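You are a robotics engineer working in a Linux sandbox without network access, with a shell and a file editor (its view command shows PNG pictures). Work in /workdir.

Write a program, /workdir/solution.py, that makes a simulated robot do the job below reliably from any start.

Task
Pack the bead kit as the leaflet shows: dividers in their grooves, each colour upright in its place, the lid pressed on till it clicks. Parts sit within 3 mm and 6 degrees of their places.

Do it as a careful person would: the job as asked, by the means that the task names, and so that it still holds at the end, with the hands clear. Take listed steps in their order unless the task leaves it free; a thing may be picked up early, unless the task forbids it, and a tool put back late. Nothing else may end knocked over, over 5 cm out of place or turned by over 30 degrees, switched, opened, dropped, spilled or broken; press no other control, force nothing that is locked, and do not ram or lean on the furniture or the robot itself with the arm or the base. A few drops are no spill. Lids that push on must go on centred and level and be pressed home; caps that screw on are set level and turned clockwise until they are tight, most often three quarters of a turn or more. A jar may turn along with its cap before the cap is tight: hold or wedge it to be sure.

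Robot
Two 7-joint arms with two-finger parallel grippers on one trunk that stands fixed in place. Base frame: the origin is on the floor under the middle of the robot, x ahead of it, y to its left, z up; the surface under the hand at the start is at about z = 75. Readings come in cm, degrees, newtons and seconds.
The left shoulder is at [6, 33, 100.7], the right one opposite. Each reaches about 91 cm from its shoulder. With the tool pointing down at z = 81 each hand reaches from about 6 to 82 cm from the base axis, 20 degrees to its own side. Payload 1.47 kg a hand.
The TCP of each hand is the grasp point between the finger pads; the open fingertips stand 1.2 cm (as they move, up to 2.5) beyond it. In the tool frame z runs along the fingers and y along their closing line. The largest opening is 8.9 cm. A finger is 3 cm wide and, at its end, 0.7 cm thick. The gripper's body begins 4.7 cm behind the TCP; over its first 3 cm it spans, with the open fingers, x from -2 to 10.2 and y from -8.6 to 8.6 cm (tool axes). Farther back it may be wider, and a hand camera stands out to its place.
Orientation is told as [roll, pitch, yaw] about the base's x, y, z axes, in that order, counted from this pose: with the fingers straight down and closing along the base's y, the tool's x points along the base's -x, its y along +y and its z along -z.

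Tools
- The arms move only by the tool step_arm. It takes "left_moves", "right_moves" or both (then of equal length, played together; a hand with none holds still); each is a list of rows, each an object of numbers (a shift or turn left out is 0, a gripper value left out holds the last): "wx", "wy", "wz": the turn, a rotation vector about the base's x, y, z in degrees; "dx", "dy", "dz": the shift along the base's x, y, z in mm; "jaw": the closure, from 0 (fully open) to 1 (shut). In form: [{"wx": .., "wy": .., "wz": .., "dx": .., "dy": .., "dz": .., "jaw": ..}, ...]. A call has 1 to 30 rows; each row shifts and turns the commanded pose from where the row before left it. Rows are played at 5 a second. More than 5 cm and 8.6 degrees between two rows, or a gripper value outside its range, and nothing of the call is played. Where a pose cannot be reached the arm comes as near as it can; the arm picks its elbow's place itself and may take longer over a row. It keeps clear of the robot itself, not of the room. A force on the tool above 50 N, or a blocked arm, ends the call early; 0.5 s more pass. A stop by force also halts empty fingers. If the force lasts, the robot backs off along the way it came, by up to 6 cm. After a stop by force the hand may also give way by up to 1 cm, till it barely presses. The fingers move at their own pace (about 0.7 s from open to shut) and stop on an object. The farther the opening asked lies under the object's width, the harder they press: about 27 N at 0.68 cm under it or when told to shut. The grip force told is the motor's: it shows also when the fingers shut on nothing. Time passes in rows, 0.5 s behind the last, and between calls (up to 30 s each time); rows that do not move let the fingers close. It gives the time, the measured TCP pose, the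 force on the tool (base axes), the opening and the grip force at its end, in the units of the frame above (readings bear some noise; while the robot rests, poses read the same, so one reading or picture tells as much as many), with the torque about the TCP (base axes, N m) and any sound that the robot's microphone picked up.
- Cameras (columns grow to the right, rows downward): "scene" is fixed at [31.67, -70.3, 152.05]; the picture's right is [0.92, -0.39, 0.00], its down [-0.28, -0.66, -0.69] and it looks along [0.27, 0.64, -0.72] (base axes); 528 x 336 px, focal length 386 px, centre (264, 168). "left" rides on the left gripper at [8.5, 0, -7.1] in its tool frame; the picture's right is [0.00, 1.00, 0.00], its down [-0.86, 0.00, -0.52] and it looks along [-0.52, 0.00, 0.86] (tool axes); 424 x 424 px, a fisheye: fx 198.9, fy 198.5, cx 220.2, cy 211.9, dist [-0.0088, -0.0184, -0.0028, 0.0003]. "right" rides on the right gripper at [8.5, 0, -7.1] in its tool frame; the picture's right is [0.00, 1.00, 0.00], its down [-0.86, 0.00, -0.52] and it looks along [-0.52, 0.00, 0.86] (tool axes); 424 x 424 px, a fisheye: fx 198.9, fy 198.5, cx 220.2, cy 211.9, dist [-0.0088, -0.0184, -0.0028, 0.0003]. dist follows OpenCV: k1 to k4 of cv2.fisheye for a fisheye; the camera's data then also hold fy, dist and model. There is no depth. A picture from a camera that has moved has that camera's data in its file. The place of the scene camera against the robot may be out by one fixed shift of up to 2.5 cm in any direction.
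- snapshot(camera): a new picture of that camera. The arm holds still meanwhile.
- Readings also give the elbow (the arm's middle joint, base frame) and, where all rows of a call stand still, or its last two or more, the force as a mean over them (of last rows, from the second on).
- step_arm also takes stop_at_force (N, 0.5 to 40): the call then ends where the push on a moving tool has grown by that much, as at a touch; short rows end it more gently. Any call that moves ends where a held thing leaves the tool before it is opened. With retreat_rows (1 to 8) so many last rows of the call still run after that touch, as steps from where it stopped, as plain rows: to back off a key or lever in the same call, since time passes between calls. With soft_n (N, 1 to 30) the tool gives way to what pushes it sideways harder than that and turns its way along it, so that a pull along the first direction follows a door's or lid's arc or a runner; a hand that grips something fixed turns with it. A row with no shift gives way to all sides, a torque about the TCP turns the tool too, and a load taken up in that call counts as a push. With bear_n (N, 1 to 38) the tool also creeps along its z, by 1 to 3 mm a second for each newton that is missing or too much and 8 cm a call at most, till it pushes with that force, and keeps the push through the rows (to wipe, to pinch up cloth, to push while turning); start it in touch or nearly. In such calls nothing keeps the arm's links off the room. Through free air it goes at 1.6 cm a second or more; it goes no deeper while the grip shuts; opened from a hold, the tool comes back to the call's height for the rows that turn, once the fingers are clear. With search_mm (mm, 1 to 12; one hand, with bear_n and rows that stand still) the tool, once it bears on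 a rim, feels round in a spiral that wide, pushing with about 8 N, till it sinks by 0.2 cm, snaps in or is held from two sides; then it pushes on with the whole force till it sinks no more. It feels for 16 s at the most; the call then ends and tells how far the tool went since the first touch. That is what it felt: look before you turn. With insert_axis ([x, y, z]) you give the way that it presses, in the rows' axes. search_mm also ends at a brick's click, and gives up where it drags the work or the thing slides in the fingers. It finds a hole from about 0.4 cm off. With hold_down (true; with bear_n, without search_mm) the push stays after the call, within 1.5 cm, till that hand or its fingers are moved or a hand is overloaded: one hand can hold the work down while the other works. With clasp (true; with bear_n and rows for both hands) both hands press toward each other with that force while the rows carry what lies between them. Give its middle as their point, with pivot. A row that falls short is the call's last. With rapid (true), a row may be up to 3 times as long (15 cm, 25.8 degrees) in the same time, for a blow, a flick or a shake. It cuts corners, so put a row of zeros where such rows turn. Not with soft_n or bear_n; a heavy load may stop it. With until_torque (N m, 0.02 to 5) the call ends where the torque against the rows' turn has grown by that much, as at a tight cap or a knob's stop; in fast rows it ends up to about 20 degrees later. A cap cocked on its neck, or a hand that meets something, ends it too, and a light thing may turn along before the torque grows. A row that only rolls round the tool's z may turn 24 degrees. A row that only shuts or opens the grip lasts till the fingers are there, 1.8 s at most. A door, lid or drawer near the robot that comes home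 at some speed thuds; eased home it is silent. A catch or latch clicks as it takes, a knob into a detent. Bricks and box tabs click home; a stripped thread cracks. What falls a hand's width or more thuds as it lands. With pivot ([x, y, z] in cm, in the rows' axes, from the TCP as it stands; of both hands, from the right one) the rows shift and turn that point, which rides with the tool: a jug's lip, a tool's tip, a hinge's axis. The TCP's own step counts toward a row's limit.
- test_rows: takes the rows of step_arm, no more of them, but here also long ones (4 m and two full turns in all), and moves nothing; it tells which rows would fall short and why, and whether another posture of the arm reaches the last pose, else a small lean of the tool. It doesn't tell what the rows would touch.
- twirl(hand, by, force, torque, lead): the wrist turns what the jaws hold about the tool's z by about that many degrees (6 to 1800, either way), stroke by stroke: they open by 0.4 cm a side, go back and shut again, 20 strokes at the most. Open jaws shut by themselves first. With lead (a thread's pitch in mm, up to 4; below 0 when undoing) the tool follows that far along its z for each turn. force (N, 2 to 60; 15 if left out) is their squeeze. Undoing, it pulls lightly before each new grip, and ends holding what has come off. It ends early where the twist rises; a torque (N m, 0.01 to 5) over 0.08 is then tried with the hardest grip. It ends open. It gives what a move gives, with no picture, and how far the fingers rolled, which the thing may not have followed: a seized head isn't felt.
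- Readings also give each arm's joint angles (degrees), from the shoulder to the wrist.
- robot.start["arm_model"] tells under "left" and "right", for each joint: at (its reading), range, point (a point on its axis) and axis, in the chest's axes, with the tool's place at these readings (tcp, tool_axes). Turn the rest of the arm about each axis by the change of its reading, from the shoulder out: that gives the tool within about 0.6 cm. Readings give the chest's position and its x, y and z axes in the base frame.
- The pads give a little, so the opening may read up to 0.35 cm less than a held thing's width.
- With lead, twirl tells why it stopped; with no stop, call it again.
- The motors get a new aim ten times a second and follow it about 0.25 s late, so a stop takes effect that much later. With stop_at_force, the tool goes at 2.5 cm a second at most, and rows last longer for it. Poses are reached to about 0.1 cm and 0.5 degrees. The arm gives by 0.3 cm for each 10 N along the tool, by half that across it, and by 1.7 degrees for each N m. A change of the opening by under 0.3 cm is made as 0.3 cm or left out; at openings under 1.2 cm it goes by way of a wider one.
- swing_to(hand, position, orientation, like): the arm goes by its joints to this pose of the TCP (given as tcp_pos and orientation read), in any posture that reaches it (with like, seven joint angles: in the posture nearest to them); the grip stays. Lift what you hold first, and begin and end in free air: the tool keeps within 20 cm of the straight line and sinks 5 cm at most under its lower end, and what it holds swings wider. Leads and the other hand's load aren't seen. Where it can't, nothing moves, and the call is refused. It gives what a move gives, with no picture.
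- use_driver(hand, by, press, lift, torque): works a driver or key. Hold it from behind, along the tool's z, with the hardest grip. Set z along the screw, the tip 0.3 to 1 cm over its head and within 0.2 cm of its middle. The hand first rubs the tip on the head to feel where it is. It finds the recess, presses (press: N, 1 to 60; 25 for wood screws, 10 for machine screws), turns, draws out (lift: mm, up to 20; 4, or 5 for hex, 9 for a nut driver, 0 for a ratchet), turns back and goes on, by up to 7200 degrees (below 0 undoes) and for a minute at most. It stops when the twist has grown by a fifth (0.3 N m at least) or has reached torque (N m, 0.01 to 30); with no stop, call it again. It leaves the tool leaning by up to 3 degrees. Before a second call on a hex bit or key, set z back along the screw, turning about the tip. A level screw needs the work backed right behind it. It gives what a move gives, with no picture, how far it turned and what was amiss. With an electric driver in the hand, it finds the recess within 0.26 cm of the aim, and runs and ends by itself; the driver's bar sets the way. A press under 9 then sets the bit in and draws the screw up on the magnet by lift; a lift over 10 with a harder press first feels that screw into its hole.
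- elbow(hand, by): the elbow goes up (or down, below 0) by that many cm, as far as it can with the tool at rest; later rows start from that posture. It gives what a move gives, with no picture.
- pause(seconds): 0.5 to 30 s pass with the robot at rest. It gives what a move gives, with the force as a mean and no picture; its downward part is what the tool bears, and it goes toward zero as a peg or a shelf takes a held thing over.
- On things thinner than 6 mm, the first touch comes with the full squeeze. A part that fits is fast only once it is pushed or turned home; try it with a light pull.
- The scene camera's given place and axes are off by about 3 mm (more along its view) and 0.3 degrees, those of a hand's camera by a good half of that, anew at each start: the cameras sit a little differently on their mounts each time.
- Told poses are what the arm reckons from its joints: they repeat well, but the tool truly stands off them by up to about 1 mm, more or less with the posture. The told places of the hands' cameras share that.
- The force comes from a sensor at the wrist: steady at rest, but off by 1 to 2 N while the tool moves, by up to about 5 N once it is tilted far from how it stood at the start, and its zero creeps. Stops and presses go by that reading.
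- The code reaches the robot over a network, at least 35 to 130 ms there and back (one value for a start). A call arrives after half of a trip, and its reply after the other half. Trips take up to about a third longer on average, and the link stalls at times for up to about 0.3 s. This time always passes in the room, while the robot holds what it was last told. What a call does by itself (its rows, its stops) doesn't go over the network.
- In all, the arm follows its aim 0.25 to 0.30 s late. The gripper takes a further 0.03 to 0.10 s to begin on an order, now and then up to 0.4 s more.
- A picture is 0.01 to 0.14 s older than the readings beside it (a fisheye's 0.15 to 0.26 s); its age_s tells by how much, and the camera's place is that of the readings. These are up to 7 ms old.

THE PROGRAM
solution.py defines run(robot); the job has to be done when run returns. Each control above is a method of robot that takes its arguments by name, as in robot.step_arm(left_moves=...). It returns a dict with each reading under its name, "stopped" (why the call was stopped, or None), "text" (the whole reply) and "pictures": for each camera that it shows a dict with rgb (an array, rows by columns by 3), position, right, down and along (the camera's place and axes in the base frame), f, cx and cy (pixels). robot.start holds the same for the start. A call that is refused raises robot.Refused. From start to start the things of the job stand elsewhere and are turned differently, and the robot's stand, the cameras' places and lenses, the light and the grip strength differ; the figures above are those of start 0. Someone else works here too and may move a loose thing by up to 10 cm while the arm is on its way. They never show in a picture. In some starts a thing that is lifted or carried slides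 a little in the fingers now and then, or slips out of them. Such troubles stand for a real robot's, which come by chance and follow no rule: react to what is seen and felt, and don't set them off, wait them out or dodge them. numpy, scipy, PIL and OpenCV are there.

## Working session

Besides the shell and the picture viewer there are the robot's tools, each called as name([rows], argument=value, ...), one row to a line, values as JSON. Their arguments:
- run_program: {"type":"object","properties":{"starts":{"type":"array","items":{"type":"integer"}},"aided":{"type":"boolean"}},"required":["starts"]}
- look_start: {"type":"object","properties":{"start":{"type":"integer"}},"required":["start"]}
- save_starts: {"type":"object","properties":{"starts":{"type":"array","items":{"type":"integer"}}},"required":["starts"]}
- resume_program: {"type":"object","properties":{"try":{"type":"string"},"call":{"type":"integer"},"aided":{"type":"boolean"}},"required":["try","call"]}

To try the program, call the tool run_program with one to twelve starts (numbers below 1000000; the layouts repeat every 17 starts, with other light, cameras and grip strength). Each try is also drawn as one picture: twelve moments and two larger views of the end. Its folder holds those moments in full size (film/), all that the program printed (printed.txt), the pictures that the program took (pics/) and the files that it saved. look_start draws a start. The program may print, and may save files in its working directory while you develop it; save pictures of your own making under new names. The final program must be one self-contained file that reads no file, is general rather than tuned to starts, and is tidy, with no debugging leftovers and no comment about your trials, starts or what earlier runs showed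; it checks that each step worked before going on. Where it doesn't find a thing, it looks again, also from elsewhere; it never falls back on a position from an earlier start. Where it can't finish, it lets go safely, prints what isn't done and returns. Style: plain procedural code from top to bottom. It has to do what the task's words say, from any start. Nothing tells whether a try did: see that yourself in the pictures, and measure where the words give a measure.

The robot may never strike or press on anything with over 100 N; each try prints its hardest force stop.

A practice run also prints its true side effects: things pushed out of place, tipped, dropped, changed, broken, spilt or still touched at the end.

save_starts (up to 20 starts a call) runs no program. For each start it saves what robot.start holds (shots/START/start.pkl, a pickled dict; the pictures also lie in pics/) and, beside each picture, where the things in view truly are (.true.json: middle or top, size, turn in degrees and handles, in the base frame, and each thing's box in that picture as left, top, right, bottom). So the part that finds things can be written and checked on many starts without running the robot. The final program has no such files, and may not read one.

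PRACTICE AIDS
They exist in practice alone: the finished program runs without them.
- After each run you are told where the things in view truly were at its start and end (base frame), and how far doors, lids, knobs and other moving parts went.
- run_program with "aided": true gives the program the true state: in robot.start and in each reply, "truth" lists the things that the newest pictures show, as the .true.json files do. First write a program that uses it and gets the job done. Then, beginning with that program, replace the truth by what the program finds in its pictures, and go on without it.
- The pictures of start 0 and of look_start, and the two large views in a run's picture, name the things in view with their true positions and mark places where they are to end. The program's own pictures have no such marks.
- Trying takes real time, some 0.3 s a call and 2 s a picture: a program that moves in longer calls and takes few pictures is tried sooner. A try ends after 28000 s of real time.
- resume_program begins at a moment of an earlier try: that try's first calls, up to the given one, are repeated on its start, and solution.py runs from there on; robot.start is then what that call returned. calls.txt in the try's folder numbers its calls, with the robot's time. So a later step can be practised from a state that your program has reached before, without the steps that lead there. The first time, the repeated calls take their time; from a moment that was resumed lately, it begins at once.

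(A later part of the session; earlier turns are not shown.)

```bash
cd /workdir; cat src/4_job.py
```

```text
# ---------------------------------------------------------------- getting to know the scene

def locate_box(pics):
    """Takes the box's rough pose from where pink lies on dark. Tells whether it was found."""
    area = grid(np.arange(25, 95, 0.5), np.arange(-50, 50, 0.5), RIM - 1)
    maps = [np.maximum(box_pink(pic), 0.6 * ramp(pic['value'], 1.5, 1.9)) for pic in pics]
    [(contrast, pose)] = find_rectangles(pics, maps, area, BOX_HALF, 3, np.arange(-90, 90, 2.5))
    if contrast > 0.65:
        state['box'] = pose + [0, 0, 1, 0]
    return contrast > 0.65


def measure_box(pic, reach=8):
    """Updates the box's pose, which has some play in its holder."""
    pose, quality = fit_box(pic, reach)
    if quality < 0.6:
        raise Setback('the box is not where it was')
    state['box'] = pose


def view_of_box(hand, aside, height):
    tips = from_kit([-3, SIDE[hand] * aside, RIM + height])
    travel(hand, tool_pose(tips, state['box'][3]), opening=0)
    call('pause', seconds=0.5)
    return look(hand)


def calibrate(hand):
    """Finds the arm's error in height by touching the box's floor, and then its camera's error."""
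    state['box'], quality = fit_box(view_of_box(hand, 2, 8), 16)
    if quality < 0.3:
        raise Setback('the %s camera has no clear view of the box' % hand)
    travel(hand, tool_pose(from_kit([-2, SIDE[hand] * 4, RIM + 1]), state['box'][3]))
    if not lower(hand, FLOOR + TIP - 0.7) or pose_of(hand)[2] > FLOOR + TIP + 0.7:
        raise Setback('the floor of the box is not where it should be')
    state['lift'][hand] += (FLOOR + TIP - pose_of(hand)[2]) * UP
    state['aim'][hand] = pose_of(hand)
    pics = [view_of_box(hand, *view) for view in ((0, 4), (11, 4), (4, 12))]
    state['box'] = fit_box(pics[0], 16)[0]
    state['error'][hand], quality = fit_camera(pics)
    if quality < 0.6:
        raise Setback('the views of the %s camera do not agree' % hand)
    measure_box(corrected(pics[0], state['error'][hand]), 12)


def survey(hand, shift=0):
    """Pictures of the hand's half of the mat from several places."""
    pics = []
    for x, y, turn in ((-4, 4, 35), (4, 20, 35), (-10, 20, 35), (-5, 35, 35), (6, 28, 170)):
        travel(hand, view_pose(hand, x + shift, SIDE[hand] * (y - abs(shift)), 93, turn), opening=0)
        pics.append(look(hand))
    state['views'][hand], state['taken'] = pics, []


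def all_views():
    return [pic for pics in state['views'].values() for pic in pics]


def search(find):
    """What a finder finds in the survey pictures; if nothing, it surveys anew."""
    found = find(all_views()) if state['views'] else None
    for shift in (0, 5, -5):
        if found is not None:
            break
        for hand in sorted(SIDE, key=lambda hand: hand != state['busy']):
            survey(hand, shift)
        found = find(all_views())
    if found is None:
        raise Setback('it is nowhere to be seen')
    return found


def get_ready():
    state['error'] = {hand: np.zeros(7) for hand in SIDE}
    state.pop('box', None)
    pics = [look(hand) for hand in SIDE]
    for hand in SIDE:
        park(hand)
    for hand, x, y in (('left', 53, 4), ('right', 58, -12), ('left', 48, 20), ('right', 45, -20)):
        travel(hand, np.array([x, y, 100, 0, 0, 0.0]), opening=0)
        pics.append(look(hand))
        if locate_box(pics):
            break
    else:
        raise Setback('the box is nowhere to be seen')
    for hand in SIDE:
        calibrate(hand)
        survey(hand)
    state['racks'] = [(pose, length) for length in (LONG, SHORT)
                      for pose in find_dividers(all_views(), length)]


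# ---------------------------------------------------------------- dividers

def plan_divider(centre, line, groove, groove_line):
    """The hand, yaw, pitch and grip offset with which both rack and groove are in reach."""
    plans = []
    for hand in SIDE:
        yaw = wrist_yaw(hand, centre, line, 180)
        final = yaw + wrap(groove_line - yaw, 180)
        for pitch in (0, 10, -10, 15, -15, 20, -20, 25, -25):
            shift = 2.3 * np.sign(pitch)
            far = max(strain(hand, place + shift * heading(way), way, pitch, 0.5)
                      for place, way in ((centre, yaw), (groove, final)))
            cost = 20 * far + abs(pitch) + stretch(hand, centre) / 100
            plans.append((cost, hand, yaw, pitch, shift))
    return min(plans)[1:]


def pick_divider(pose, length, groove):
    """Looks at a standing divider from just above and grips it. Returns the hand."""
    hand, yaw, pitch, shift = plan_divider(pose[:3], pose[3] + 90, groove[:3], groove[3] + 90)
    if length == LONG:
        look_down(hand, groove)
    for _ in range(3):
        travel(hand, tool_pose(pose[:3] + shift * heading(yaw) + 2.5 * UP, yaw, pitch), opening=1.8)
        pic, rough = look(hand), pose
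        pose, quality = fit_outline(pic, pic['white'], rectangle((0.1, length / 2)), pose, 10)
        if quality < 0.4:
            raise Setback('the divider is not where it was')
        yaw += wrap(pose[3] + 90 - yaw, 180)
        if np.linalg.norm(pose[:2] - rough[:2]) < 0.5:
            break
    depth = 0.97 - 1.5 * abs(np.sin(np.radians(pitch)))
    goal = tool_pose(pose[:3] + shift * heading(yaw) - depth * UP, yaw, pitch)
    line_up(hand, raised(goal, 1.5))
    lower(hand, goal[2], 4, 0.6)
    grip(hand, pose[:3], 0.1, 0.5)
    return hand


def length_of(index):
    """The long divider has index 0, and the short ones follow from left to right."""
    return SHORT if index else LONG


def groove_of(index):
    """The flat pose of a divider's top edge when it is home."""
    along, turn = (CELL * (2.5 - index), 90) if index else (0, 0)
    return np.r_[from_kit([0, along, FLOOR + DIVIDER_HEIGHT]), state['box'][3] + turn]


def insert_divider(hand, index):
    """Lowers the held divider into its grooves.

    A short one is aimed at the long one's notch. The long one takes its place across the box from
    the look before it was gripped, since the camera is truest at the yaw of its calibration.
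    """
    (_, _, _, _, pitch, yaw), earlier = state['aim'][hand], state['box'][:3]
    yaw += wrap(groove_of(index)[3] + 90 - yaw, 180)
    hover = carrying_pose(hand, groove_of(index)[:3] + (RIM - FLOOR + 1.7) * UP, yaw, pitch)
    rise(hand, hover[2], 1.0)
    move(hand, hover, 2.0, rest=3)
    pic = look(hand)
    measure_box(pic)
    yaw += wrap(groove_of(index)[3] + 90 - yaw, 180)
    home = groove_of(index)[:3]
    if index:
        crossing, quality = fit_divider_sides(pic, np.r_[home, state['box'][3]], 7, (0,))
        home += np.clip(crossing[:3] - home, -0.2, 0.2) * 0.7 * (quality > 0.5)
    else:
        home += 0.05 * heading(yaw) + to_kit(earlier)[0] * heading(state['box'][3])
    allowed = 1.5 if index and abs(pitch) < 5 else 0.5
    if not feel_in(hand, carrying_pose(hand, home, yaw, pitch), RIM - FLOOR + 0.4, allowed):
        raise Setback('the divider does not go into its grooves')
    release(hand, 1.5)


def look_down(hand, place):
    """A picture from above a place in the box, with the box's pose brought up to date."""
    travel(hand, np.r_[place[:2], TRAVEL, 0, 0, state['box'][3]], opening=5.5)
    pic = look(hand)
    measure_box(pic)
    return pic


def divider_is_home(index):
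    """Looks whether a divider runs along its grooves, and feels whether both halves are down."""
    half, groove = length_of(index) / 2, groove_of(index)
    hand = hand_for(*groove[:3] + np.outer([half, -half], heading(groove[3] + 90)))
    pic = look_down(hand, groove)
    groove = groove_of(index)
    pose, quality = fit_divider_sides(pic, groove, 2 * half)
    ends = pose[:3] + np.outer([half, -half], heading(pose[3] + 90))
    if quality < 0.5 or outside(ends, groove, (0.3, 2 * half)).max() > 0:
        return False
    for along in (half - 2.4, 2.4 - half):
        goal = tool_pose(groove[:3] + along * heading(groove[3] + 90),
                         wrist_yaw(hand, groove, groove[3], 180))
        travel(hand, raised(goal, 2.5), opening=0)
        if not lower(hand, goal[2] - 0.6) or abs(pose_of(hand)[2] - goal[2]) > 0.3:
            return False
    return True


def look_at_stray(stray):
    """Fits a stray divider anew from close by. A lying one gets its top edge on its pose's y."""
    place, pics = stray['pose'][:3], []
    hand = nearer_hand(place)
    way = azimuth(hand, place)
    for ahead, aside, turn in ((3, -6, 35), (3, 6, 35), (0, 3, 125)):
        x, y, _ = to_kit(place + turned([ahead, SIDE[hand] * aside, 0], way))
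        travel(hand, view_pose(hand, x, y, TRAVEL + 2, turn), opening=4.6)
        pics.append(look(hand))
    stray = fit_stray(pics, stray['pose'], stray['length'])
    pose = stray['pose']
    if stray['lying'] and top_side(pics, stray) < 0:
        pose[3:] = -pose[3], -pose[4], pose[5] + 180
    pose[2] = max(pose[2], MAT + (0.2 if stray['lying'] else DIVIDER_HEIGHT))
    pose[3:5] *= abs(pose[3:5]) > [12 if in_box(pose[:3]) else 90, 5]
    return stray


def finger_outline(opening, depth):
    """Points on the outsides of both fingers, from a place that lies this deep between them."""
    profile = (0, 0), (FINGER, 0), (1.45, 0.9), (1.9, 3)
    return np.array([(x, side * (opening / 2 + y), z - depth)
                     for x, side, (y, z) in product((-1.5, 0, 1.5), (1, -1), profile)])


def plan_stray_grip(stray, dividers):
    """The hand, pose and opening for a stray divider, and whether that hold can stand it up.

    A standing one is taken by its faces. A lying one is taken by its edges, and best so that
    enough of it is left ahead for the other hand. None where the fingers have no room.
    """
    pose, lying, end = stray['pose'], stray['lying'], stray['length'] / 2 + 0.7
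    opening, depth, leans = (2.8, -0.2, [0]) if lying else (1.5, 0.8, [0, 20, -20])
    fingers, plans = finger_outline(opening, depth), []
    for along, way, lean in product(np.linspace(-end, end, 33), (1, -1), leans):
        place, axes = pose[:3] + along * frame(pose[3:])[0], frame(pose[3:] + [lean, 0, 0])
        room = clearance(place + fingers @ axes, pose[:3], in_box(pose[:3]), dividers).min()
        handy = not lying or (way == 1 and along < stray['length'] / 2 + 0.4 - APART)
        for hand in SIDE if room > 0.05 else ():
            yaw = wrist_yaw(hand, place, pose[5] + 90 - 90 * way)
            goal = np.r_[place + (TIP - 0.97) * axes[2], way * (pose[3] + lean), way * pose[4], yaw]
            cost = (abs(along + APART / 2 * lying) / 4 - place[2] - 4 * min(room, 0.4)
                    + abs(lean) / 25 + 3 * strain(hand, place, yaw, goal[4]) - 3 * handy
                    + stretch(hand, place) / 50 + abs(SIDE[hand] * yaw - 35) / 300)
            plans.append((cost, hand, goal, opening, handy))
    return min(plans, key=lambda plan: plan[0])[1:] if plans else None


def drag_stray(stray, dividers):
    """Draws a stray divider with the fingertips to where it can be gripped, if a way is free."""
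    pose, fingers = stray['pose'], finger_outline(0, -0.2) @ frame([0, 0, stray['pose'][5]])
    for size, turn in product((3, 6), (90, -90, 0, 180) if stray['lying'] else (90, -90)):
        way = heading(pose[5] + turn)
        path = pose[:3] + np.outer(np.linspace(0.5, size + 0.5, 7), way)
        free = clearance(path[:, None] + fingers, pose[:3], in_box(pose[:3]), dividers).min() > 0
        if free and plan_stray_grip(dict(stray, pose=pose + np.r_[size * way, 0, 0, 0]), dividers):
            hand = hand_for(*path)
            nudge(hand, path[0], size * way, wrist_yaw(hand, path[0], pose[5], 180))
            return


def grip_stray(stray, dividers):
    """Grips and lifts a stray divider. Returns the hand, and whether its hold can stand it up."""
    plan = plan_stray_grip(stray, dividers)
    if plan is None:
        drag_stray(stray, dividers)
        raise Setback('the stray divider leaves no room for the fingers')
    hand, goal, opening, handy = plan
    travel(hand, raised(goal, 4), opening)
    line_up(hand, raised(goal, 1.8))
    if lower(hand, goal[2], 2) and stray['lying']:
        play(hand, state['aim'][hand], 1, rest=4, bear_n=3)
        state['aim'][hand][2] = pose_of(hand)[2]
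    if stray['lying']:
        grip(hand, stray['pose'][:3] - 0.2 * UP, 1.7, 2.3)
    else:
        grip(hand, stray['pose'][:3], 0.1, 0.5)
    rise(hand, TRAVEL + 1, 1.0)
    return hand, handy


def hand_over(giver):
    """Passes a divider held by its edges to the other hand, by its faces. Returns that hand."""
    taker = spare = next(hand for hand in SIDE if hand != giver)
    angles = {hand: [45, 0, 70 + 90 * SIDE[hand]] for hand in SIDE}
    along, across, normal = frame(angles[giver])
    offer = np.r_[MEETING - APART / 2 * along + state['held'][2] * normal, angles[giver]]
    travel(giver, np.r_[offer[:3], 0, 0, state['aim'][giver][5]])
    move(giver, offer, rest=2)
    top = offer[:3] + state['held'] @ tool_axes(angles[giver]) + DIVIDER_HEIGHT / 2 * across
    goal = np.r_[MEETING + APART / 2 * along + TIP * across, angles[taker]]
    state['busy'] = taker
    try:
        travel(taker, drawn_back(goal, 7), opening=2.6)
        move(taker, goal, 1.0, rest=2)
        grip(taker, top, 0.1, 0.5)
        spare = giver
    finally:
        set_opening(spare, 3)
        move(spare, drawn_back(state['aim'][spare], 8), 1.5, rest=0)
        park(spare)
        state['busy'] = giver if spare == taker else taker
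    move(taker, np.r_[goal[:3], 0, 0, goal[5]], rest=0)
    return taker


def set_on_lid(hand, stray):
    """Stands or lays the held divider on the lid's plate, and notes its new pose."""
    lid, (*place, _, _, line) = state['lid'], stray['pose']
    shift, turn = ([3.3, 0, 0], 90) if stray['length'] == LONG else ([0, 7.5, 0], 0)
    top = min((lid[:3] + side * turned(shift, lid[3]) for side in (1, -1)),
              key=lambda spot: np.linalg.norm(spot - place))
    top[2] += 0.3 if stray['lying'] else DIVIDER_HEIGHT
    yaw = wrist_yaw(hand, top, lid[3] + turn, 180)
    stray['pose'] = np.r_[top, 0, 0, yaw + 180 * round((line - state['source'][5]) / 180)]
    state['source'] = goal = carrying_pose(hand, top, yaw, 0)
    travel(hand, raised(goal, 4), step=2.0)
    move(hand, raised(goal, 1.2), 1.5, rest=0)
    if stray['lying']:
        lower(hand, top[2] + TIP, 2)
    elif not lower(hand, goal[2] - 0.8, 2):
        raise Setback('there is nothing under the divider')
    release(hand, state['width'] + 1.5)
    rise(hand, TRAVEL)


def recover_divider(index):
    """Stands a divider that has gone astray on the lid. Returns its flat pose; None if none is."""
    search(find_lid)
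    racked = [pose for pose in find_dividers(all_views(), length_of(index))
              if any(np.linalg.norm(pose[:2] - rack[:2]) < 1 for rack, _ in state['racks'])]
    if len(racked) >= (5 - index if index else 1):
        return None
    placed = [(groove_of(n), length_of(n)) for n in range(index)]
    known = placed + state['racks']
    looks = map(look_at_stray, find_strays(all_views(), length_of(index), known)[:3])
< truncated lines 334-379 >
...        if (kind in wanted and thing['quality'] > 0.45
                    and all(np.linalg.norm(thing['centre'] - place) > 2.4 for place in known)):
                state['loose'].append(thing)
                known.append(thing['centre'])
                wanted.remove(kind)


def choose_round(index, pics=None):
    """The loose thing for a cell; of two reels, the one on the cell's side."""
    if pics is not None:
        note_rounds(pics)
    side = np.sign(to_kit(cell_of(index))[1])
    things = [thing for thing in state['loose'] if thing['kind'] == LEAFLET[index]]
    return max(things, default=None, key=lambda thing: (
        min(thing['quality'], 0.8) + 0.15 * side * np.sign(to_kit(thing['centre'])[1])))


def clearance(places, own, inside=False, dividers=()):
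    """How far places are from whatever stands as high, apart from the thing at own."""
    beyond = outside(places, state['box'], BOX_HALF)
    gaps = [(-beyond - WALL if inside else beyond, RIM),
            (outside(abs(to_kit(places)), np.r_[BOX_HALF, 0, 0] - [0.2, 0.2, 0, 0], 1.2), HOLDER)]
    gaps += [(outside(places, pose, (0.7, length / 2 - 0.7)), MAT + 0.8)
             for pose, length in state['racks']]
    gaps += [(outside(places, pose, (0.1, length / 2)), pose[2] - 0.3) for pose, length in dividers]
    if state['lid'] is not None:
        gaps += [(outside(places, state['lid'], LID_HALF), MAT + LID_PLATE),
                 (outside(places, state['lid'], HANDLE_HALF), MAT + LID_HANDLE)]
    centres = [cell_of(index) for index in state['packed']]
    centres += [thing['centre'] for thing in state['loose']]
    gaps += [(np.linalg.norm((places - centre)[..., :2], axis=-1) - RADIUS, centre[2] + RADIUS)
             for centre in centres if np.linalg.norm(centre - own) > 2]
    return np.min([np.where(places[..., 2] < top + 0.2, gap, 99) for gap, top in gaps], 0)


def free_spot(hand, thing, hands):
    """A clear place on the hand's half of the mat that these hands all reach."""
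    spots = grid(np.arange(-16, 8.0), SIDE[hand] * np.arange(16, 29.0), MAT).reshape(-1, 3)
    places = from_kit(spots)
    strains = [sum(strain(one, place, margin=2) for one in hands)
               + max(36 - stretch(hand, place), 0) for place in places]
    score = np.minimum(clearance(places, thing['centre']), 5.5) - strains - 0.03 * abs(spots[:, 1])
    return places[score.argmax()]


def plan_fingers(centre, tips, yaw):
    """Finds room for a finger on each side. Returns the room, the tips' middle and the opening."""
    gaps = np.arange(0.05, 0.75, 0.05)
    rooms, faces = [], []
    for side in (1, -1):
        fingers = grid(np.linspace(-1.5, 1.5, 5), side * (RADIUS + gaps + FINGER / 2), 0)
        room = clearance(tips + turned(fingers, yaw), centre, in_box(centre)).min(0) - FINGER / 2
        best = np.minimum(room, gaps).argmax()
        rooms.append(min(room[best], gaps[best]))
        faces.append(RADIUS + gaps[best])
    return min(rooms), tips + (faces[0] - faces[1]) / 2 * heading(yaw + 90), sum(faces)


def plan_grasp(hand, thing):
    """The pose in which to grip a pack or reel, the opening, and the room for the fingers."""
    centre, tilt = thing['centre'], thing['tilt']
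    if tilt >= 90 and thing.get('laid'):
        yaw = thing['yaw'] + 180 if tilt == 90 else state['box'][3] + 90 * SIDE[hand]
        tips = centre + 0.4 * axis_of(tilt, thing['yaw']) + 0.5 * tool_axes([0, -25, yaw])[2]
        return tool_pose(tips, wrist_yaw(hand, centre, yaw), -25), 4.6, 0.7
    tips = centre - {0: -0.6, 28: 0.0, 180: -0.6}.get(tilt, 0.8) * UP
    sunk = in_box(centre) and tips[2] < FLOOR + DIVIDER_HEIGHT + 0.3
    if sunk:
        tips[2] = FLOOR + DIVIDER_HEIGHT + 0.1
    turns = np.arange(0, 360, {28: 180, 58: 180, 90: 90}.get(tilt, 10))
    first = thing['yaw'] if tilt % 180 else state['box'][3]
    plans = []
    for turn, shift in product(turns, (0, 0.9, -0.9)):
        yaw, by_ends = wrist_yaw(hand, centre, first + turn), tilt == 90 and turn % 180 != 0
        if sunk and not by_ends and tilt == 90:
            continue
        room, middle, opening = plan_fingers(centre, tips + shift * heading(yaw), yaw)
        camera = to_kit(centre - 10 * heading(yaw))[0]
        wound = SIDE[hand] * (yaw - azimuth(hand, centre))
        for pitch in (0, -10, 10, -20, 20):
            cost = (abs(pitch) / 30 - 2 * room - 10 * min(room, 0.1) + abs(wound - 35) / 300
                    + max(10 - wound, wound - 320, 0) / 30 + max(camera - 14, 0) / 3
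                    + strain(hand, centre, yaw, pitch) + 2.5 * by_ends + 2 * abs(shift))
            plans.append((cost, tool_pose(middle, yaw, pitch), opening, room))
    return min(plans, key=lambda plan: plan[0])[1:]


def grasp_round(hand, thing):
    """Grips a thing. One that leaves no room for the fingers is drawn clear instead."""
    centre = thing['centre']
    goal, opening, room = plan_grasp(hand, thing)
    if room < 0.04:
        ways = 1.2 * np.array([heading(way) for way in range(0, 360, 15)])
        way = ways[clearance(centre + ways - UP, centre, in_box(centre)).argmax()]
        nudge(hand, centre + HEIGHT / 2 * UP, way, state['box'][3])
        return False
    travel(hand, raised(goal, 3.8), opening)
    if not feel_in(hand, goal, 2.6 if thing['tilt'] else 1.3, 0.55, 0):
        raise Setback('the fingers are held up')
    grip(hand, centre, 2.4, 3.7)
    return True


def pick_round(hand, thing):
    """Looks at a thing from the side and from just above, updates its pose, and grips it."""
    for _ in range(5):
        goal = plan_grasp(hand, thing)[0]
        above = drawn_back(goal, 4.2)
        easy = from_kit([-6, SIDE[hand] * 14, 0])
        aside = min((thing['centre'] + side * 12 * heading(goal[5] + 90) for side in (1, -1)),
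                    key=lambda place: np.linalg.norm((place - easy)[:2]))
        aside = view_pose(hand, *to_kit(aside)[:2], max(TRAVEL, above[2]))
        travel(hand, np.r_[aside[:5], goal[5]], opening=4.6)
        pics = [look(hand)]
        travel(hand, above)
        pics.append(look(hand))
        seen = fit_round(pics, thing['kind'], thing['centre'])
        latest = fit_round(pics[1:], thing['kind'], seen['centre'], 0.4)
        if seen['quality'] < 0.45 or latest['quality'] < (0.15 if in_box(seen['centre']) else 0.45):
            state['missed'].append(thing)
            raise Setback('it is not where it was')
        thing.update(seen)
        change = plan_grasp(hand, thing)[0] - goal
        if np.linalg.norm(change[:3]) < 1.2 and grasp_round(hand, thing):
            rise(hand, max(TRAVEL - 1, goal[2] + 1.5))
            return
    raise Setback('it gives no hold')


def set_aside(hand, thing, hands):
    """Sets the held thing down on a free place: upright if it can, else ready to be stood up."""
    _, _, _, _, pitch, yaw = state['aim'][hand]
    place, outward = free_spot(hand, thing, hands), state['box'][3] + 90 * SIDE[hand]
    lean = thing['tilt'] * round(heading(thing['yaw']) @ heading(yaw))
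    if thing.get('laid') and thing['tilt'] >= 90:
        place, yaw, pitch, tilt = thing['centre'], outward, 52, thing['tilt'] - 90
    elif thing['tilt'] >= 58:
        yaw = wrist_yaw(hand, place, yaw + outward + 180 - thing['yaw'])
        tilt = max(thing['tilt'], 90)
    else:
        yaw = outward if lean else azimuth(hand, place) + 35 * SIDE[hand]
        pitch, tilt = np.clip(pitch - lean, -25, 50), 0
    centre = np.r_[place[:2], MAT + RADIUS]
    goal = carrying_pose(hand, centre, yaw, pitch)
    move(hand, raised(goal, max(TRAVEL - 1 - goal[2], 5)), 2.0, rest=0)
    move(hand, raised(goal, 1.8), 1.5, rest=0)
    lower(hand, goal[2] - 1.2)
    thing.update(centre=centre, tilt=tilt, yaw=outward + 180, laid=True)
    release(hand, 4.8)
    move(hand, raised(drawn_back(state['aim'][hand], 2), 2), 1.0, rest=0)


def stand_in_cell(hand, index):
    """Sets the held thing down in its cell. The fingers stay above the dividers, free to open."""
    hover = carrying_pose(hand, cell_of(index), state['box'][3], 0)
    move(hand, raised(hover, TRAVEL - 0.5 - hover[2]), 2.5, rest=3)
    measure_box(look(hand))
    goal = carrying_pose(hand, cell_of(index), state['box'][3], 0)
    move(hand, raised(goal, 2.4), 1.5, rest=0)
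    line_up(hand, raised(goal, 1.0))
    lower(hand, FLOOR + DIVIDER_HEIGHT + TIP + 0.05)
    release(hand, state['width'] + 0.38)
    rise(hand, TRAVEL - 1, 1.0)


def centre_in_cell(index, allowed):
    """Looks into a cell and slides its thing to the middle. Tells whether it stands there."""
    state['packed'].discard(index)
    hand, doubtful = hand_for(cell_of(index)), state['stale']
    for tries in range(6):
        pic = look_down(hand, cell_of(index))
        centre, quality = fit_top(pic, LEAFLET[index], cell_of(index))
        miss = np.linalg.norm(centre - cell_of(index))
        if quality < 0.6 or miss > 1.4 or fit_round([pic], LEAFLET[index], centre, 0.4)['tilt']:
            return False
        if miss < allowed + 0.015 * tries and not doubtful:
            state['packed'].add(index)
            return True
        top = nudge(hand, centre + HEIGHT / 2 * UP, cell_of(index) - centre, state['box'][3])
        if abs(top - FLOOR - HEIGHT) > 0.25:
            return False
        doubtful = False
    raise Setback('it is off the middle of its cell')


def put_round(index):
    thing = None if state['stale'] else choose_round(index)
    if state['stale'] and centre_in_cell(index, 0.1):
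        return
    thing = thing or search(lambda pics: choose_round(index, pics))
    for _ in range(6):
        hand = nearer_hand(thing['centre'])
        able = [one for one in SIDE
                if strain(one, cell_of(index)) + strain(one, thing['centre']) == 0]
        if thing['tilt'] == 0 and able and hand not in able:
            hand = able[0]
        pick_round(hand, thing)
        square = abs(state['aim'][hand][4]) < 1 and abs(state['held'][0]) < 0.6
        if thing['tilt'] == 0 and hand in able and square:
            break
        set_aside(hand, thing, {hand, nearer_hand(cell_of(index))})
    else:
        raise Setback('it will not stand up')
    stand_in_cell(hand, index)
    state['loose'] = [other for other in state['loose'] if other is not thing]
    if not centre_in_cell(index, 0.1):
        raise Setback('it does not stand in its cell')


def check_round(index):
    """Makes sure that a packed thing has kept its place."""
    if state['stale']:
        put_round(index)
    elif not centre_in_cell(index, 0.13):
        raise Setback('it no longer stands in its cell')


# ---------------------------------------------------------------- lid

def lay_lid_aside(hand, handle):
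    """Lifts a lid that rests askew off the box and lays it in front. Returns its flat pose."""
    yaw = wrist_yaw(hand, handle, handle[3] + 90, 180)
    goal = tool_pose(handle[:3] - 1.1 * UP, yaw)
    travel(hand, raised(goal, 4), opening=3.4)
    lower(hand, goal[2])
    grip(hand, handle[:3] - (LID_HANDLE - LID_PLATE) * UP, 0.9, 2.1)
    rise(hand, TRAVEL + 2, 1.0)
    pose = np.r_[from_kit([-BOX_HALF[0] - LID_HALF[0] - 2.5, 0, MAT + LID_PLATE]), state['box'][3]]
    goal = carrying_pose(hand, pose[:3], yaw + wrap(pose[3] + 90 - yaw, 180), 0)
    move(hand, raised(goal, TRAVEL + 2 - goal[2]), 1.5)
    lower(hand, goal[2] - 1.5, 2)
    release(hand, 4)
    return pose


def pick_lid(hand, pose):
    handle = (LID_HANDLE - LID_PLATE) * UP
    for _ in range(3):
        yaw = wrist_yaw(hand, pose, pose[3] + 90, 180)
        travel(hand, tool_pose(pose[:3] + handle + 2 * UP, yaw), opening=4)
        rough, pose = pose, fit_lid(look(hand))
        if np.linalg.norm(pose[:2] - rough[:2]) < 1:
            break
    goal = tool_pose(pose[:3] + handle - 1.6 * UP, wrist_yaw(hand, pose, pose[3] + 90, 180))
    line_up(hand, raised(goal, 1.8))
    lower(hand, goal[2], 4, 0.6)
    grip(hand, pose[:3], 0.9, 1.5)


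def lid_is_level(hand):
    """Feels with the shut fingertips whether the handle is as low as that of a well seated lid."""
    top = from_kit([0, 0, RIM + 0.3 + LID_HANDLE - LID_PLATE])
    goal = tool_pose(top, wrist_yaw(hand, top, state['box'][3] + 90, 180))
    rise(hand, goal[2] + 1.5)
    travel(hand, raised(goal, 1.5), opening=0)
    return lower(hand, goal[2] - 0.6, 4) and pose_of(hand)[2] < goal[2] + 0.25


def press_lid(hand):
    for force in (12, 20, 26, 32, 38, 38):
        play(hand, state['aim'][hand], 1.0, rest=8, bear_n=force)
        if 'snap' in state['reading']['text']:
            return rise(hand, TRAVEL + 4)
    raise Setback('the lid does not click')


def put_lid():
    hand, handle = nearer_hand(state['box']), None
    if state['stale']:
        survey(hand)
        handle = find_handle_at_box(all_views())
    if handle is not None and np.linalg.norm(to_kit(handle[:3])[:2]) < 0.7 and lid_is_level(hand):
        return press_lid(hand)
    pick_lid(hand, search(find_lid) if handle is None else lay_lid_aside(hand, handle))
    yaw = wrist_yaw(hand, state['box'], state['box'][3] + 90, 180)
    goal = carrying_pose(hand, from_kit([0, 0, RIM + 0.3]), yaw, 0)
    rise(hand, goal[2] + 3, 1.0)
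    move(hand, raised(goal, 3), 1.5)
    feel_in(hand, goal, 1.6, 0.6)
    release(hand, 3)
    if not lid_is_level(hand):
        raise Setback('the lid does not sit level on the box')
    press_lid(hand)


# ---------------------------------------------------------------- the job

def attempt(what, step, *arguments):
    """Does a step, with fresh looks after each setback. Tells whether it got done."""
    state['stale'] = False
    for _ in range(10):
        try:
            step(*arguments)
            return True
        except Setback as setback:
            print('%s: %s.' % (what, setback))
            state['stale'] = True
            state['views'].clear()
            if state['busy']:
                let_go(state['busy'])
    return False


def run(robot):
    state.clear()
    state.update(robot=robot, reading=robot.start, views={}, busy=None, held=None, taken=[],
                 mount={}, cast={}, packed=set(), loose=[], missed=[])
    state['lift'] = {hand: np.zeros(3) for hand in SIDE}
    state['aim'] = {hand: pose_of(hand) for hand in SIDE}
    steps = [('looking round', get_ready), ('long divider', put_divider, 0)]
    steps += [('short divider %d' % n, put_divider, n) for n in range(1, 5)]
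    steps += [('cell %d (%s)' % (n + 1, kind), put_round, n) for n, kind in enumerate(LEAFLET)]
    steps += [('check of cell %d' % (n + 1), check_round, n)
              for n in (9, 4, 3, 8, 7, 2, 1, 6, 5, 0)]
    steps += [('lid', put_lid)]
    for done, step in enumerate(steps):
        if not attempt(*step):
            print('Not done: %s and the %d steps after it.' % (step[0], len(steps) - done - 1))
            break
    else:
        print('The kit is packed and its lid has clicked.')
    if state['busy']:
        attempt('moving clear', park, state['busy'])
```

```bash
cd /workdir; sed -n 325,385p src/4_job.py; cat src/1_head.py; cat src/devtail.py
```

```text
    """Stands a divider that has gone astray on the lid. Returns its flat pose; None if none is."""
    search(find_lid)
    racked = [pose for pose in find_dividers(all_views(), length_of(index))
              if any(np.linalg.norm(pose[:2] - rack[:2]) < 1 for rack, _ in state['racks'])]
    if len(racked) >= (5 - index if index else 1):
        return None
    placed = [(groove_of(n), length_of(n)) for n in range(index)]
    known = placed + state['racks']
    looks = map(look_at_stray, find_strays(all_views(), length_of(index), known)[:3])
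    stray = next((fit for fit in looks if is_stray(fit, known, 0.25)), None)
    if stray is None:
        return None
    note_rounds(all_views())
    state['views'].clear()
    for _ in range(2):
        hand, handy = grip_stray(stray, placed + state['racks'][index + 1:])
        if handy and stray['lying']:
            hand, stray['lying'] = hand_over(hand), False
        set_on_lid(hand, stray)
        if handy:
            return np.r_[stray['pose'][:3], stray['pose'][5] - 90]
    raise Setback('the stray divider will not stand up')


def put_divider(index):
    if state['stale'] and divider_is_home(index):
        return
    length, pose = length_of(index), recover_divider(index) if state['stale'] else None
    if pose is None:
        pose = search(lambda pics: next((pose for pose in find_dividers(pics, length) if all(
            np.linalg.norm(pose[:2] - taken[:2]) > 1.5 for taken in state['taken'])), None))
    insert_divider(pick_divider(pose, length, groove_of(index)), index)
    state['taken'].append(pose)
    if not divider_is_home(index):
        raise Setback('the divider is not in its grooves')


# ---------------------------------------------------------------- packs and reels

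def cell_of(index):
    return from_kit([ROW * (0.5 - index // 5), CELL * (2 - index % 5), FLOOR + HEIGHT / 2])


def note_rounds(pics):
    """Notes the packs and reels that are still to be packed, leaving out false finds."""
    wanted = [kind for index, kind in enumerate(LEAFLET) if index not in state['packed']]
    known = [cell_of(index) for index in state['packed']]
    state['lid'], state['loose'] = find_lid(pics), []
    for kind in dict.fromkeys(wanted):
        things = find_rounds(pics, kind)
        for thing in things:
            thing['quality'] -= sum(0.15 for missed in state['missed'] if missed['kind'] == kind
                                    and np.linalg.norm(missed['centre'] - thing['centre']) < 2)
        for thing in sorted(things, key=lambda thing: -thing['quality']):
            if (kind in wanted and thing['quality'] > 0.45
                    and all(np.linalg.norm(thing['centre'] - place) > 2.4 for place in known)):
                state['loose'].append(thing)
                known.append(thing['centre'])
                wanted.remove(kind)


"""Packs the bead kit: dividers, then packs and reels in the leaflet's order, then the lid.

Lengths are in cm and angles in degrees. A pose is [x, y, z, roll, pitch, yaw], and a flat pose
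[x, y, z, yaw]. The kit frame has its origin in the middle of the box, its x across the box, away
from the robot, and its y along it.
"""
from contextlib import suppress
from itertools import product

import cv2
import numpy as np
from scipy.ndimage import gaussian_filter1d
from scipy.optimize import least_squares, minimize
from scipy.spatial.transform import Rotation

# The leaflet: back row, then front row, each from left to right.
LEAFLET = ['red', 'orange', 'yellow', 'green', 'reel', 'reel', 'pink', 'purple', 'blue', 'teal']
# For each colour: the cap's hue, spread of hue and saturation, then the beads' hue, spread of hue
# and least saturation.
COLOURS = {'red': (-1, 11, 0.72, 3, 13, 0.15), 'orange': (25, 9, 0.77, 22, 11, 0.15),
           'yellow': (53, 16, 0.76, 50, 16, 0.15), 'green': (131, 22, 0.58, 125, 26, 0.1),
           'teal': (173, 18, 0.68, 170, 20, 0.1), 'blue': (222, 18, 0.68, 224, 20, 0.1),
           'purple': (271, 22, 0.54, 274, 26, 0.1), 'pink': (-24, 16, 0.47, -14, 19, 0.12)}

# The kit and its work mat.
TABLE, MAT, FLOOR, HOLDER, RIM = 75.0, 76.2, 76.6, 77.1, 79.8
MAT_MIDDLE, MAT_HALF = -3.6, (15.6, 35.7)
BOX_HALF, WALL = (5.205, 12.555), 0.22
LID_HALF, LID_PLATE, LID_HANDLE, HANDLE_HALF = (5.55, 12.9), 1.42, 3.6, (0.6, 3.3)
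LONG, SHORT, DIVIDER_HEIGHT = 24.4, 9.7, 2.0
CELL, ROW = 4.9, 5.0
RADIUS, HEIGHT, HUB = 1.6, 3.0, 0.4
# How a pack may rest: its tilt, the step of the search round it, and how far it is trusted.
TILTS = [(0, 360, 1.0), (28, 45, 0.97), (58, 45, 0.9), (90, 30, 1.0), (180, 360, 0.95)]

# The robot.
SHOULDER = {'left': np.array([6.0, 33.0]), 'right': np.array([6.0, -33.0])}
SIDE = {'left': 1, 'right': -1}
FULL_OPENING = 8.88
TIP, FINGER = 2.46, 0.85
WRIST, REACH, CROSSING = 27.0, 69.8, 18.0
TRAVEL = 86.0
MEETING, APART = np.array([50.0, 0.0, 96.0]), 5.2
UP = np.array([0.0, 0.0, 1.0])

state = {}


class Setback(Exception):
    """A step didn't work out; the hand lets go, looks again and has another try."""


# ================================================================ development only
import pickle, traceback, warnings, time
np.set_printoptions(suppress=True, linewidth=220, precision=2)
_STOP = False
_SN = []; _LOG = open('log.txt', 'w'); _T = {'truth': [], 'known': [], 'elbow': -99, 'tag': ''}
def _log(*a): print(*a, file=_LOG, flush=True)
def _fmt(v):
        return '{%s}' % ' '.join('%s=%s' % (k, _fmt(x)) for k, x in v.items()) if 'rgb' not in v else 'pic%s' % v.get('n', '')
    if isinstance(v, np.ndarray): return str(np.round(v, 2)) if v.size < 8 else 'arr'
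    if isinstance(v, (list, tuple)): return '(%s)' % ', '.join(_fmt(x) for x in v)
    if isinstance(v, float): return '%.2f' % v
    return getattr(v, '__name__', str(v))
class _Proxy:
    def __init__(self, robot): self.r = robot; self.start = robot.start; self.Refused = robot.Refused
    def snapshot(self, camera):
        r = self.r.snapshot(camera=camera); rd = state['reading']
        r['pictures'][camera]['n'] = len(_SN)
        _SN.append(dict(pic=r['pictures'][camera], cam=camera, tag=_T['tag'], truth=r.get('truth', []), pos=rd.get(camera + '_tcp_pos'), ori=rd.get(camera + '_orientation'),
                        op=rd.get(camera + '_opening'), off=state['error'].get(camera), lift=state['lift'][camera].copy(), mount=state['mount'].get(camera), box=np.array(state.get('box', [0] * 4)), lid=state.get('lid')))
        _log('  snap', len(_SN) - 1, camera)
        for t in r.get('truth', []):
            if 'centre' not in t or not any(k in t['name'] for k in ('pack', 'reel', 'divider', 'lid')): continue
            if all(k['name'] != t['name'] or np.linalg.norm(np.subtract(k['centre'], t['centre'])) > 0.15 or abs(k['tilt'] - t['tilt']) > 2 for k in _T['known']):
                _T['known'].append(t); _log('     TRUTH', t['name'], t['centre'], t['yaw'], t['tilt'])
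        return r
    def __getattr__(self, name):
        def f(**kw):
            r = getattr(self.r, name)(**kw)
            h = kw['hand'] if 'hand' in kw else 'left' if 'left_moves' in kw else 'right' if 'right_moves' in kw else state['busy'] or 'left'
            if 'left_elbow' in r and 'box' in state: _T['elbow'] = max(_T['elbow'], r['left_elbow'][1] - state.get('box', [0, 0])[1])
            extra = [l for l in r['text'].split('\n') if not l.startswith(('left', 'right', 'chest', 'time', 'stopped', 'stops so'))]
            st = r['stopped'] or ''
            _log('   %.0f' % r['time_s'], h[0], r[h + '_tcp_pos'], r[h + '_orientation'], 'F', r[h + '_wrist_force'], 'op', r[h + '_opening'], 'ey', r[h + '_elbow'][1], 'j3', r[h + '_joint angles'][2], 'j7', r[h + '_joint angles'][6], name if name != 'step_arm' else '',
                 'TOUCH' if 'as much as was asked' in st else st[:120], extra or '')
            return r
        return f
def _wrap(name, tag=False, extra=None):
    g = globals()[name]
    def f(*a, **k):
        if tag: _T['tag'] = name; _log('>>', name, _fmt(a))
        try: r = g(*a, **k)
        except Setback as e: _log('!! SETBACK in', name, e); raise
        if not tag: _log('  =', name, _fmt(a[:3]) if extra != 'noargs' else '', '->', _fmt(r), extra() if callable(extra) else '')
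        return r
    f.__name__ = name; globals()[name] = f
for _n in _TAGS if '_TAGS' in globals() else ('calibrate', 'survey', 'put_divider', 'divider_is_home', 'recover_divider', 'hand_over', 'set_on_lid', 'grip_stray', 'drag_stray', 'pick_divider', 'put_round', 'pick_round', 'grasp_round', 'set_aside', 'stand_in_cell', 'centre_in_cell', 'put_lid', 'press_lid', 'lay_lid_aside', 'pick_lid', 'lid_is_level', 'let_go', 'feel_in', 'wiggle'): _wrap(_n, True)
for _n in ('fit_camera', 'fit_top', 'plan_divider', 'free_spot', 'nudge', 'look_at_stray'): _wrap(_n)
_wrap('fit_lid', extra='noargs'); _wrap('plan_stray_grip', extra='noargs'); _wrap('find_handle_at_box', extra='noargs'); _wrap('find_strays', extra='noargs')
_wrap('fit_outline', extra='noargs'); _wrap('plan_grasp', extra='noargs')
for _n in ('find_dividers', 'find_lid'): _wrap(_n, extra='noargs')
_fr = fit_round
def fit_round(pics, kind, place, spacing=0.2):
    r = _fr(pics, kind, place, spacing)
    if len(pics) < 3: _log('  = fit_round', len(pics), _fmt(r))
    return r
_wrap('note_rounds', extra=lambda: '\n      ' + '\n      '.join(_fmt(t) for t in state['loose']))
if _STOP:
    def put_divider(*a): raise SystemExit
_INJECT = ''
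_RNG = np.random.default_rng(); _DONE = set()
def _drop(hand, goal, step, pick):
    """carry toward goal and lose the load on the way; pick(points) -> allowed mask"""
    start = state['aim'][hand]; n = int(np.ceil(max(np.linalg.norm((goal - start)[:3]) / step, np.linalg.norm((goal - start)[3:]) / 8, 1)))
    f = np.linspace(0, 1, 200); P = start + f[:, None] * (goal - start); t = _RNG.choice(f[pick(P[:, :3])])
    k = max(int(np.ceil(t * n)), 1); end = start + (goal - start) * t * (k + 1) / k
    R = Rotation.from_euler('xyz', np.linspace(start, end, k + 2)[:, 3:], degrees=True)
    rows = [dict(zip(('dx', 'dy', 'dz', 'wx', 'wy', 'wz'), map(float, (*(end - start)[:3] * 10 / (k + 1), *w)))) for w in (R[1:] * R[:-1].inv()).as_rotvec(degrees=True)]
    rows[k]['jaw'] = float(1 - (state['width'] + 1.5) / FULL_OPENING)
    call('step_arm', **{hand + '_moves': rows}); state['aim'][hand] = end
    _log('## DROP at', to_kit((start + t * (goal - start))[:3])); rise(hand, end[2] + 2); set_opening(hand, 0)
    raise Setback('injected drop')
if 'round' in _INJECT:
    _sic = stand_in_cell
    def stand_in_cell(hand, index):
        if ('r', index) not in _DONE:
            _DONE.add(('r', index)); hover = carrying_pose(hand, cell_of(index), state['box'][3], 0)
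            _drop(hand, raised(hover, TRAVEL - 0.5 - hover[2]), 2.5, lambda P: outside(P, state['box'], BOX_HALF) < 1.0)
        _sic(hand, index)
if 'divider' in _INJECT:
    _ins = insert_divider
    def insert_divider(hand, index):
        if ('d', index) not in _DONE and (index or 'long' in _INJECT):
            _DONE.add(('d', index)); _, _, _, _, pitch, yaw = state['aim'][hand]
            yaw += wrap(groove_of(index)[3] + 90 - yaw, 180)
            hover = carrying_pose(hand, groove_of(index)[:3] + (RIM - FLOOR + 1.7) * UP, yaw, pitch)
            rise(hand, hover[2], 1.0)
            _drop(hand, hover, 2.0, lambda P: np.ones(len(P), bool))
        _ins(hand, index)
    def put_round(index): raise SystemExit
_run = run
def run(robot):
    _T['known'] += [t for t in robot.start.get('truth', []) if 'centre' in t and 'tilt' in t]
    for t in _T['known']: _log('     TRUTH', t['name'], t['centre'], t['yaw'], t['tilt'])
    try: _run(_Proxy(robot))
    except SystemExit: pass
    except BaseException: _log(traceback.format_exc()); raise
    finally:
        print('elbow %.1f time %.0f pics %d lift %.2f %.2f' % (_T['elbow'], state['reading']['time_s'], len(_SN), state['lift']['left'][2], state['lift']['right'][2]))
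        pickle.dump(_SN, open('snaps.pkl', 'wb'))
```

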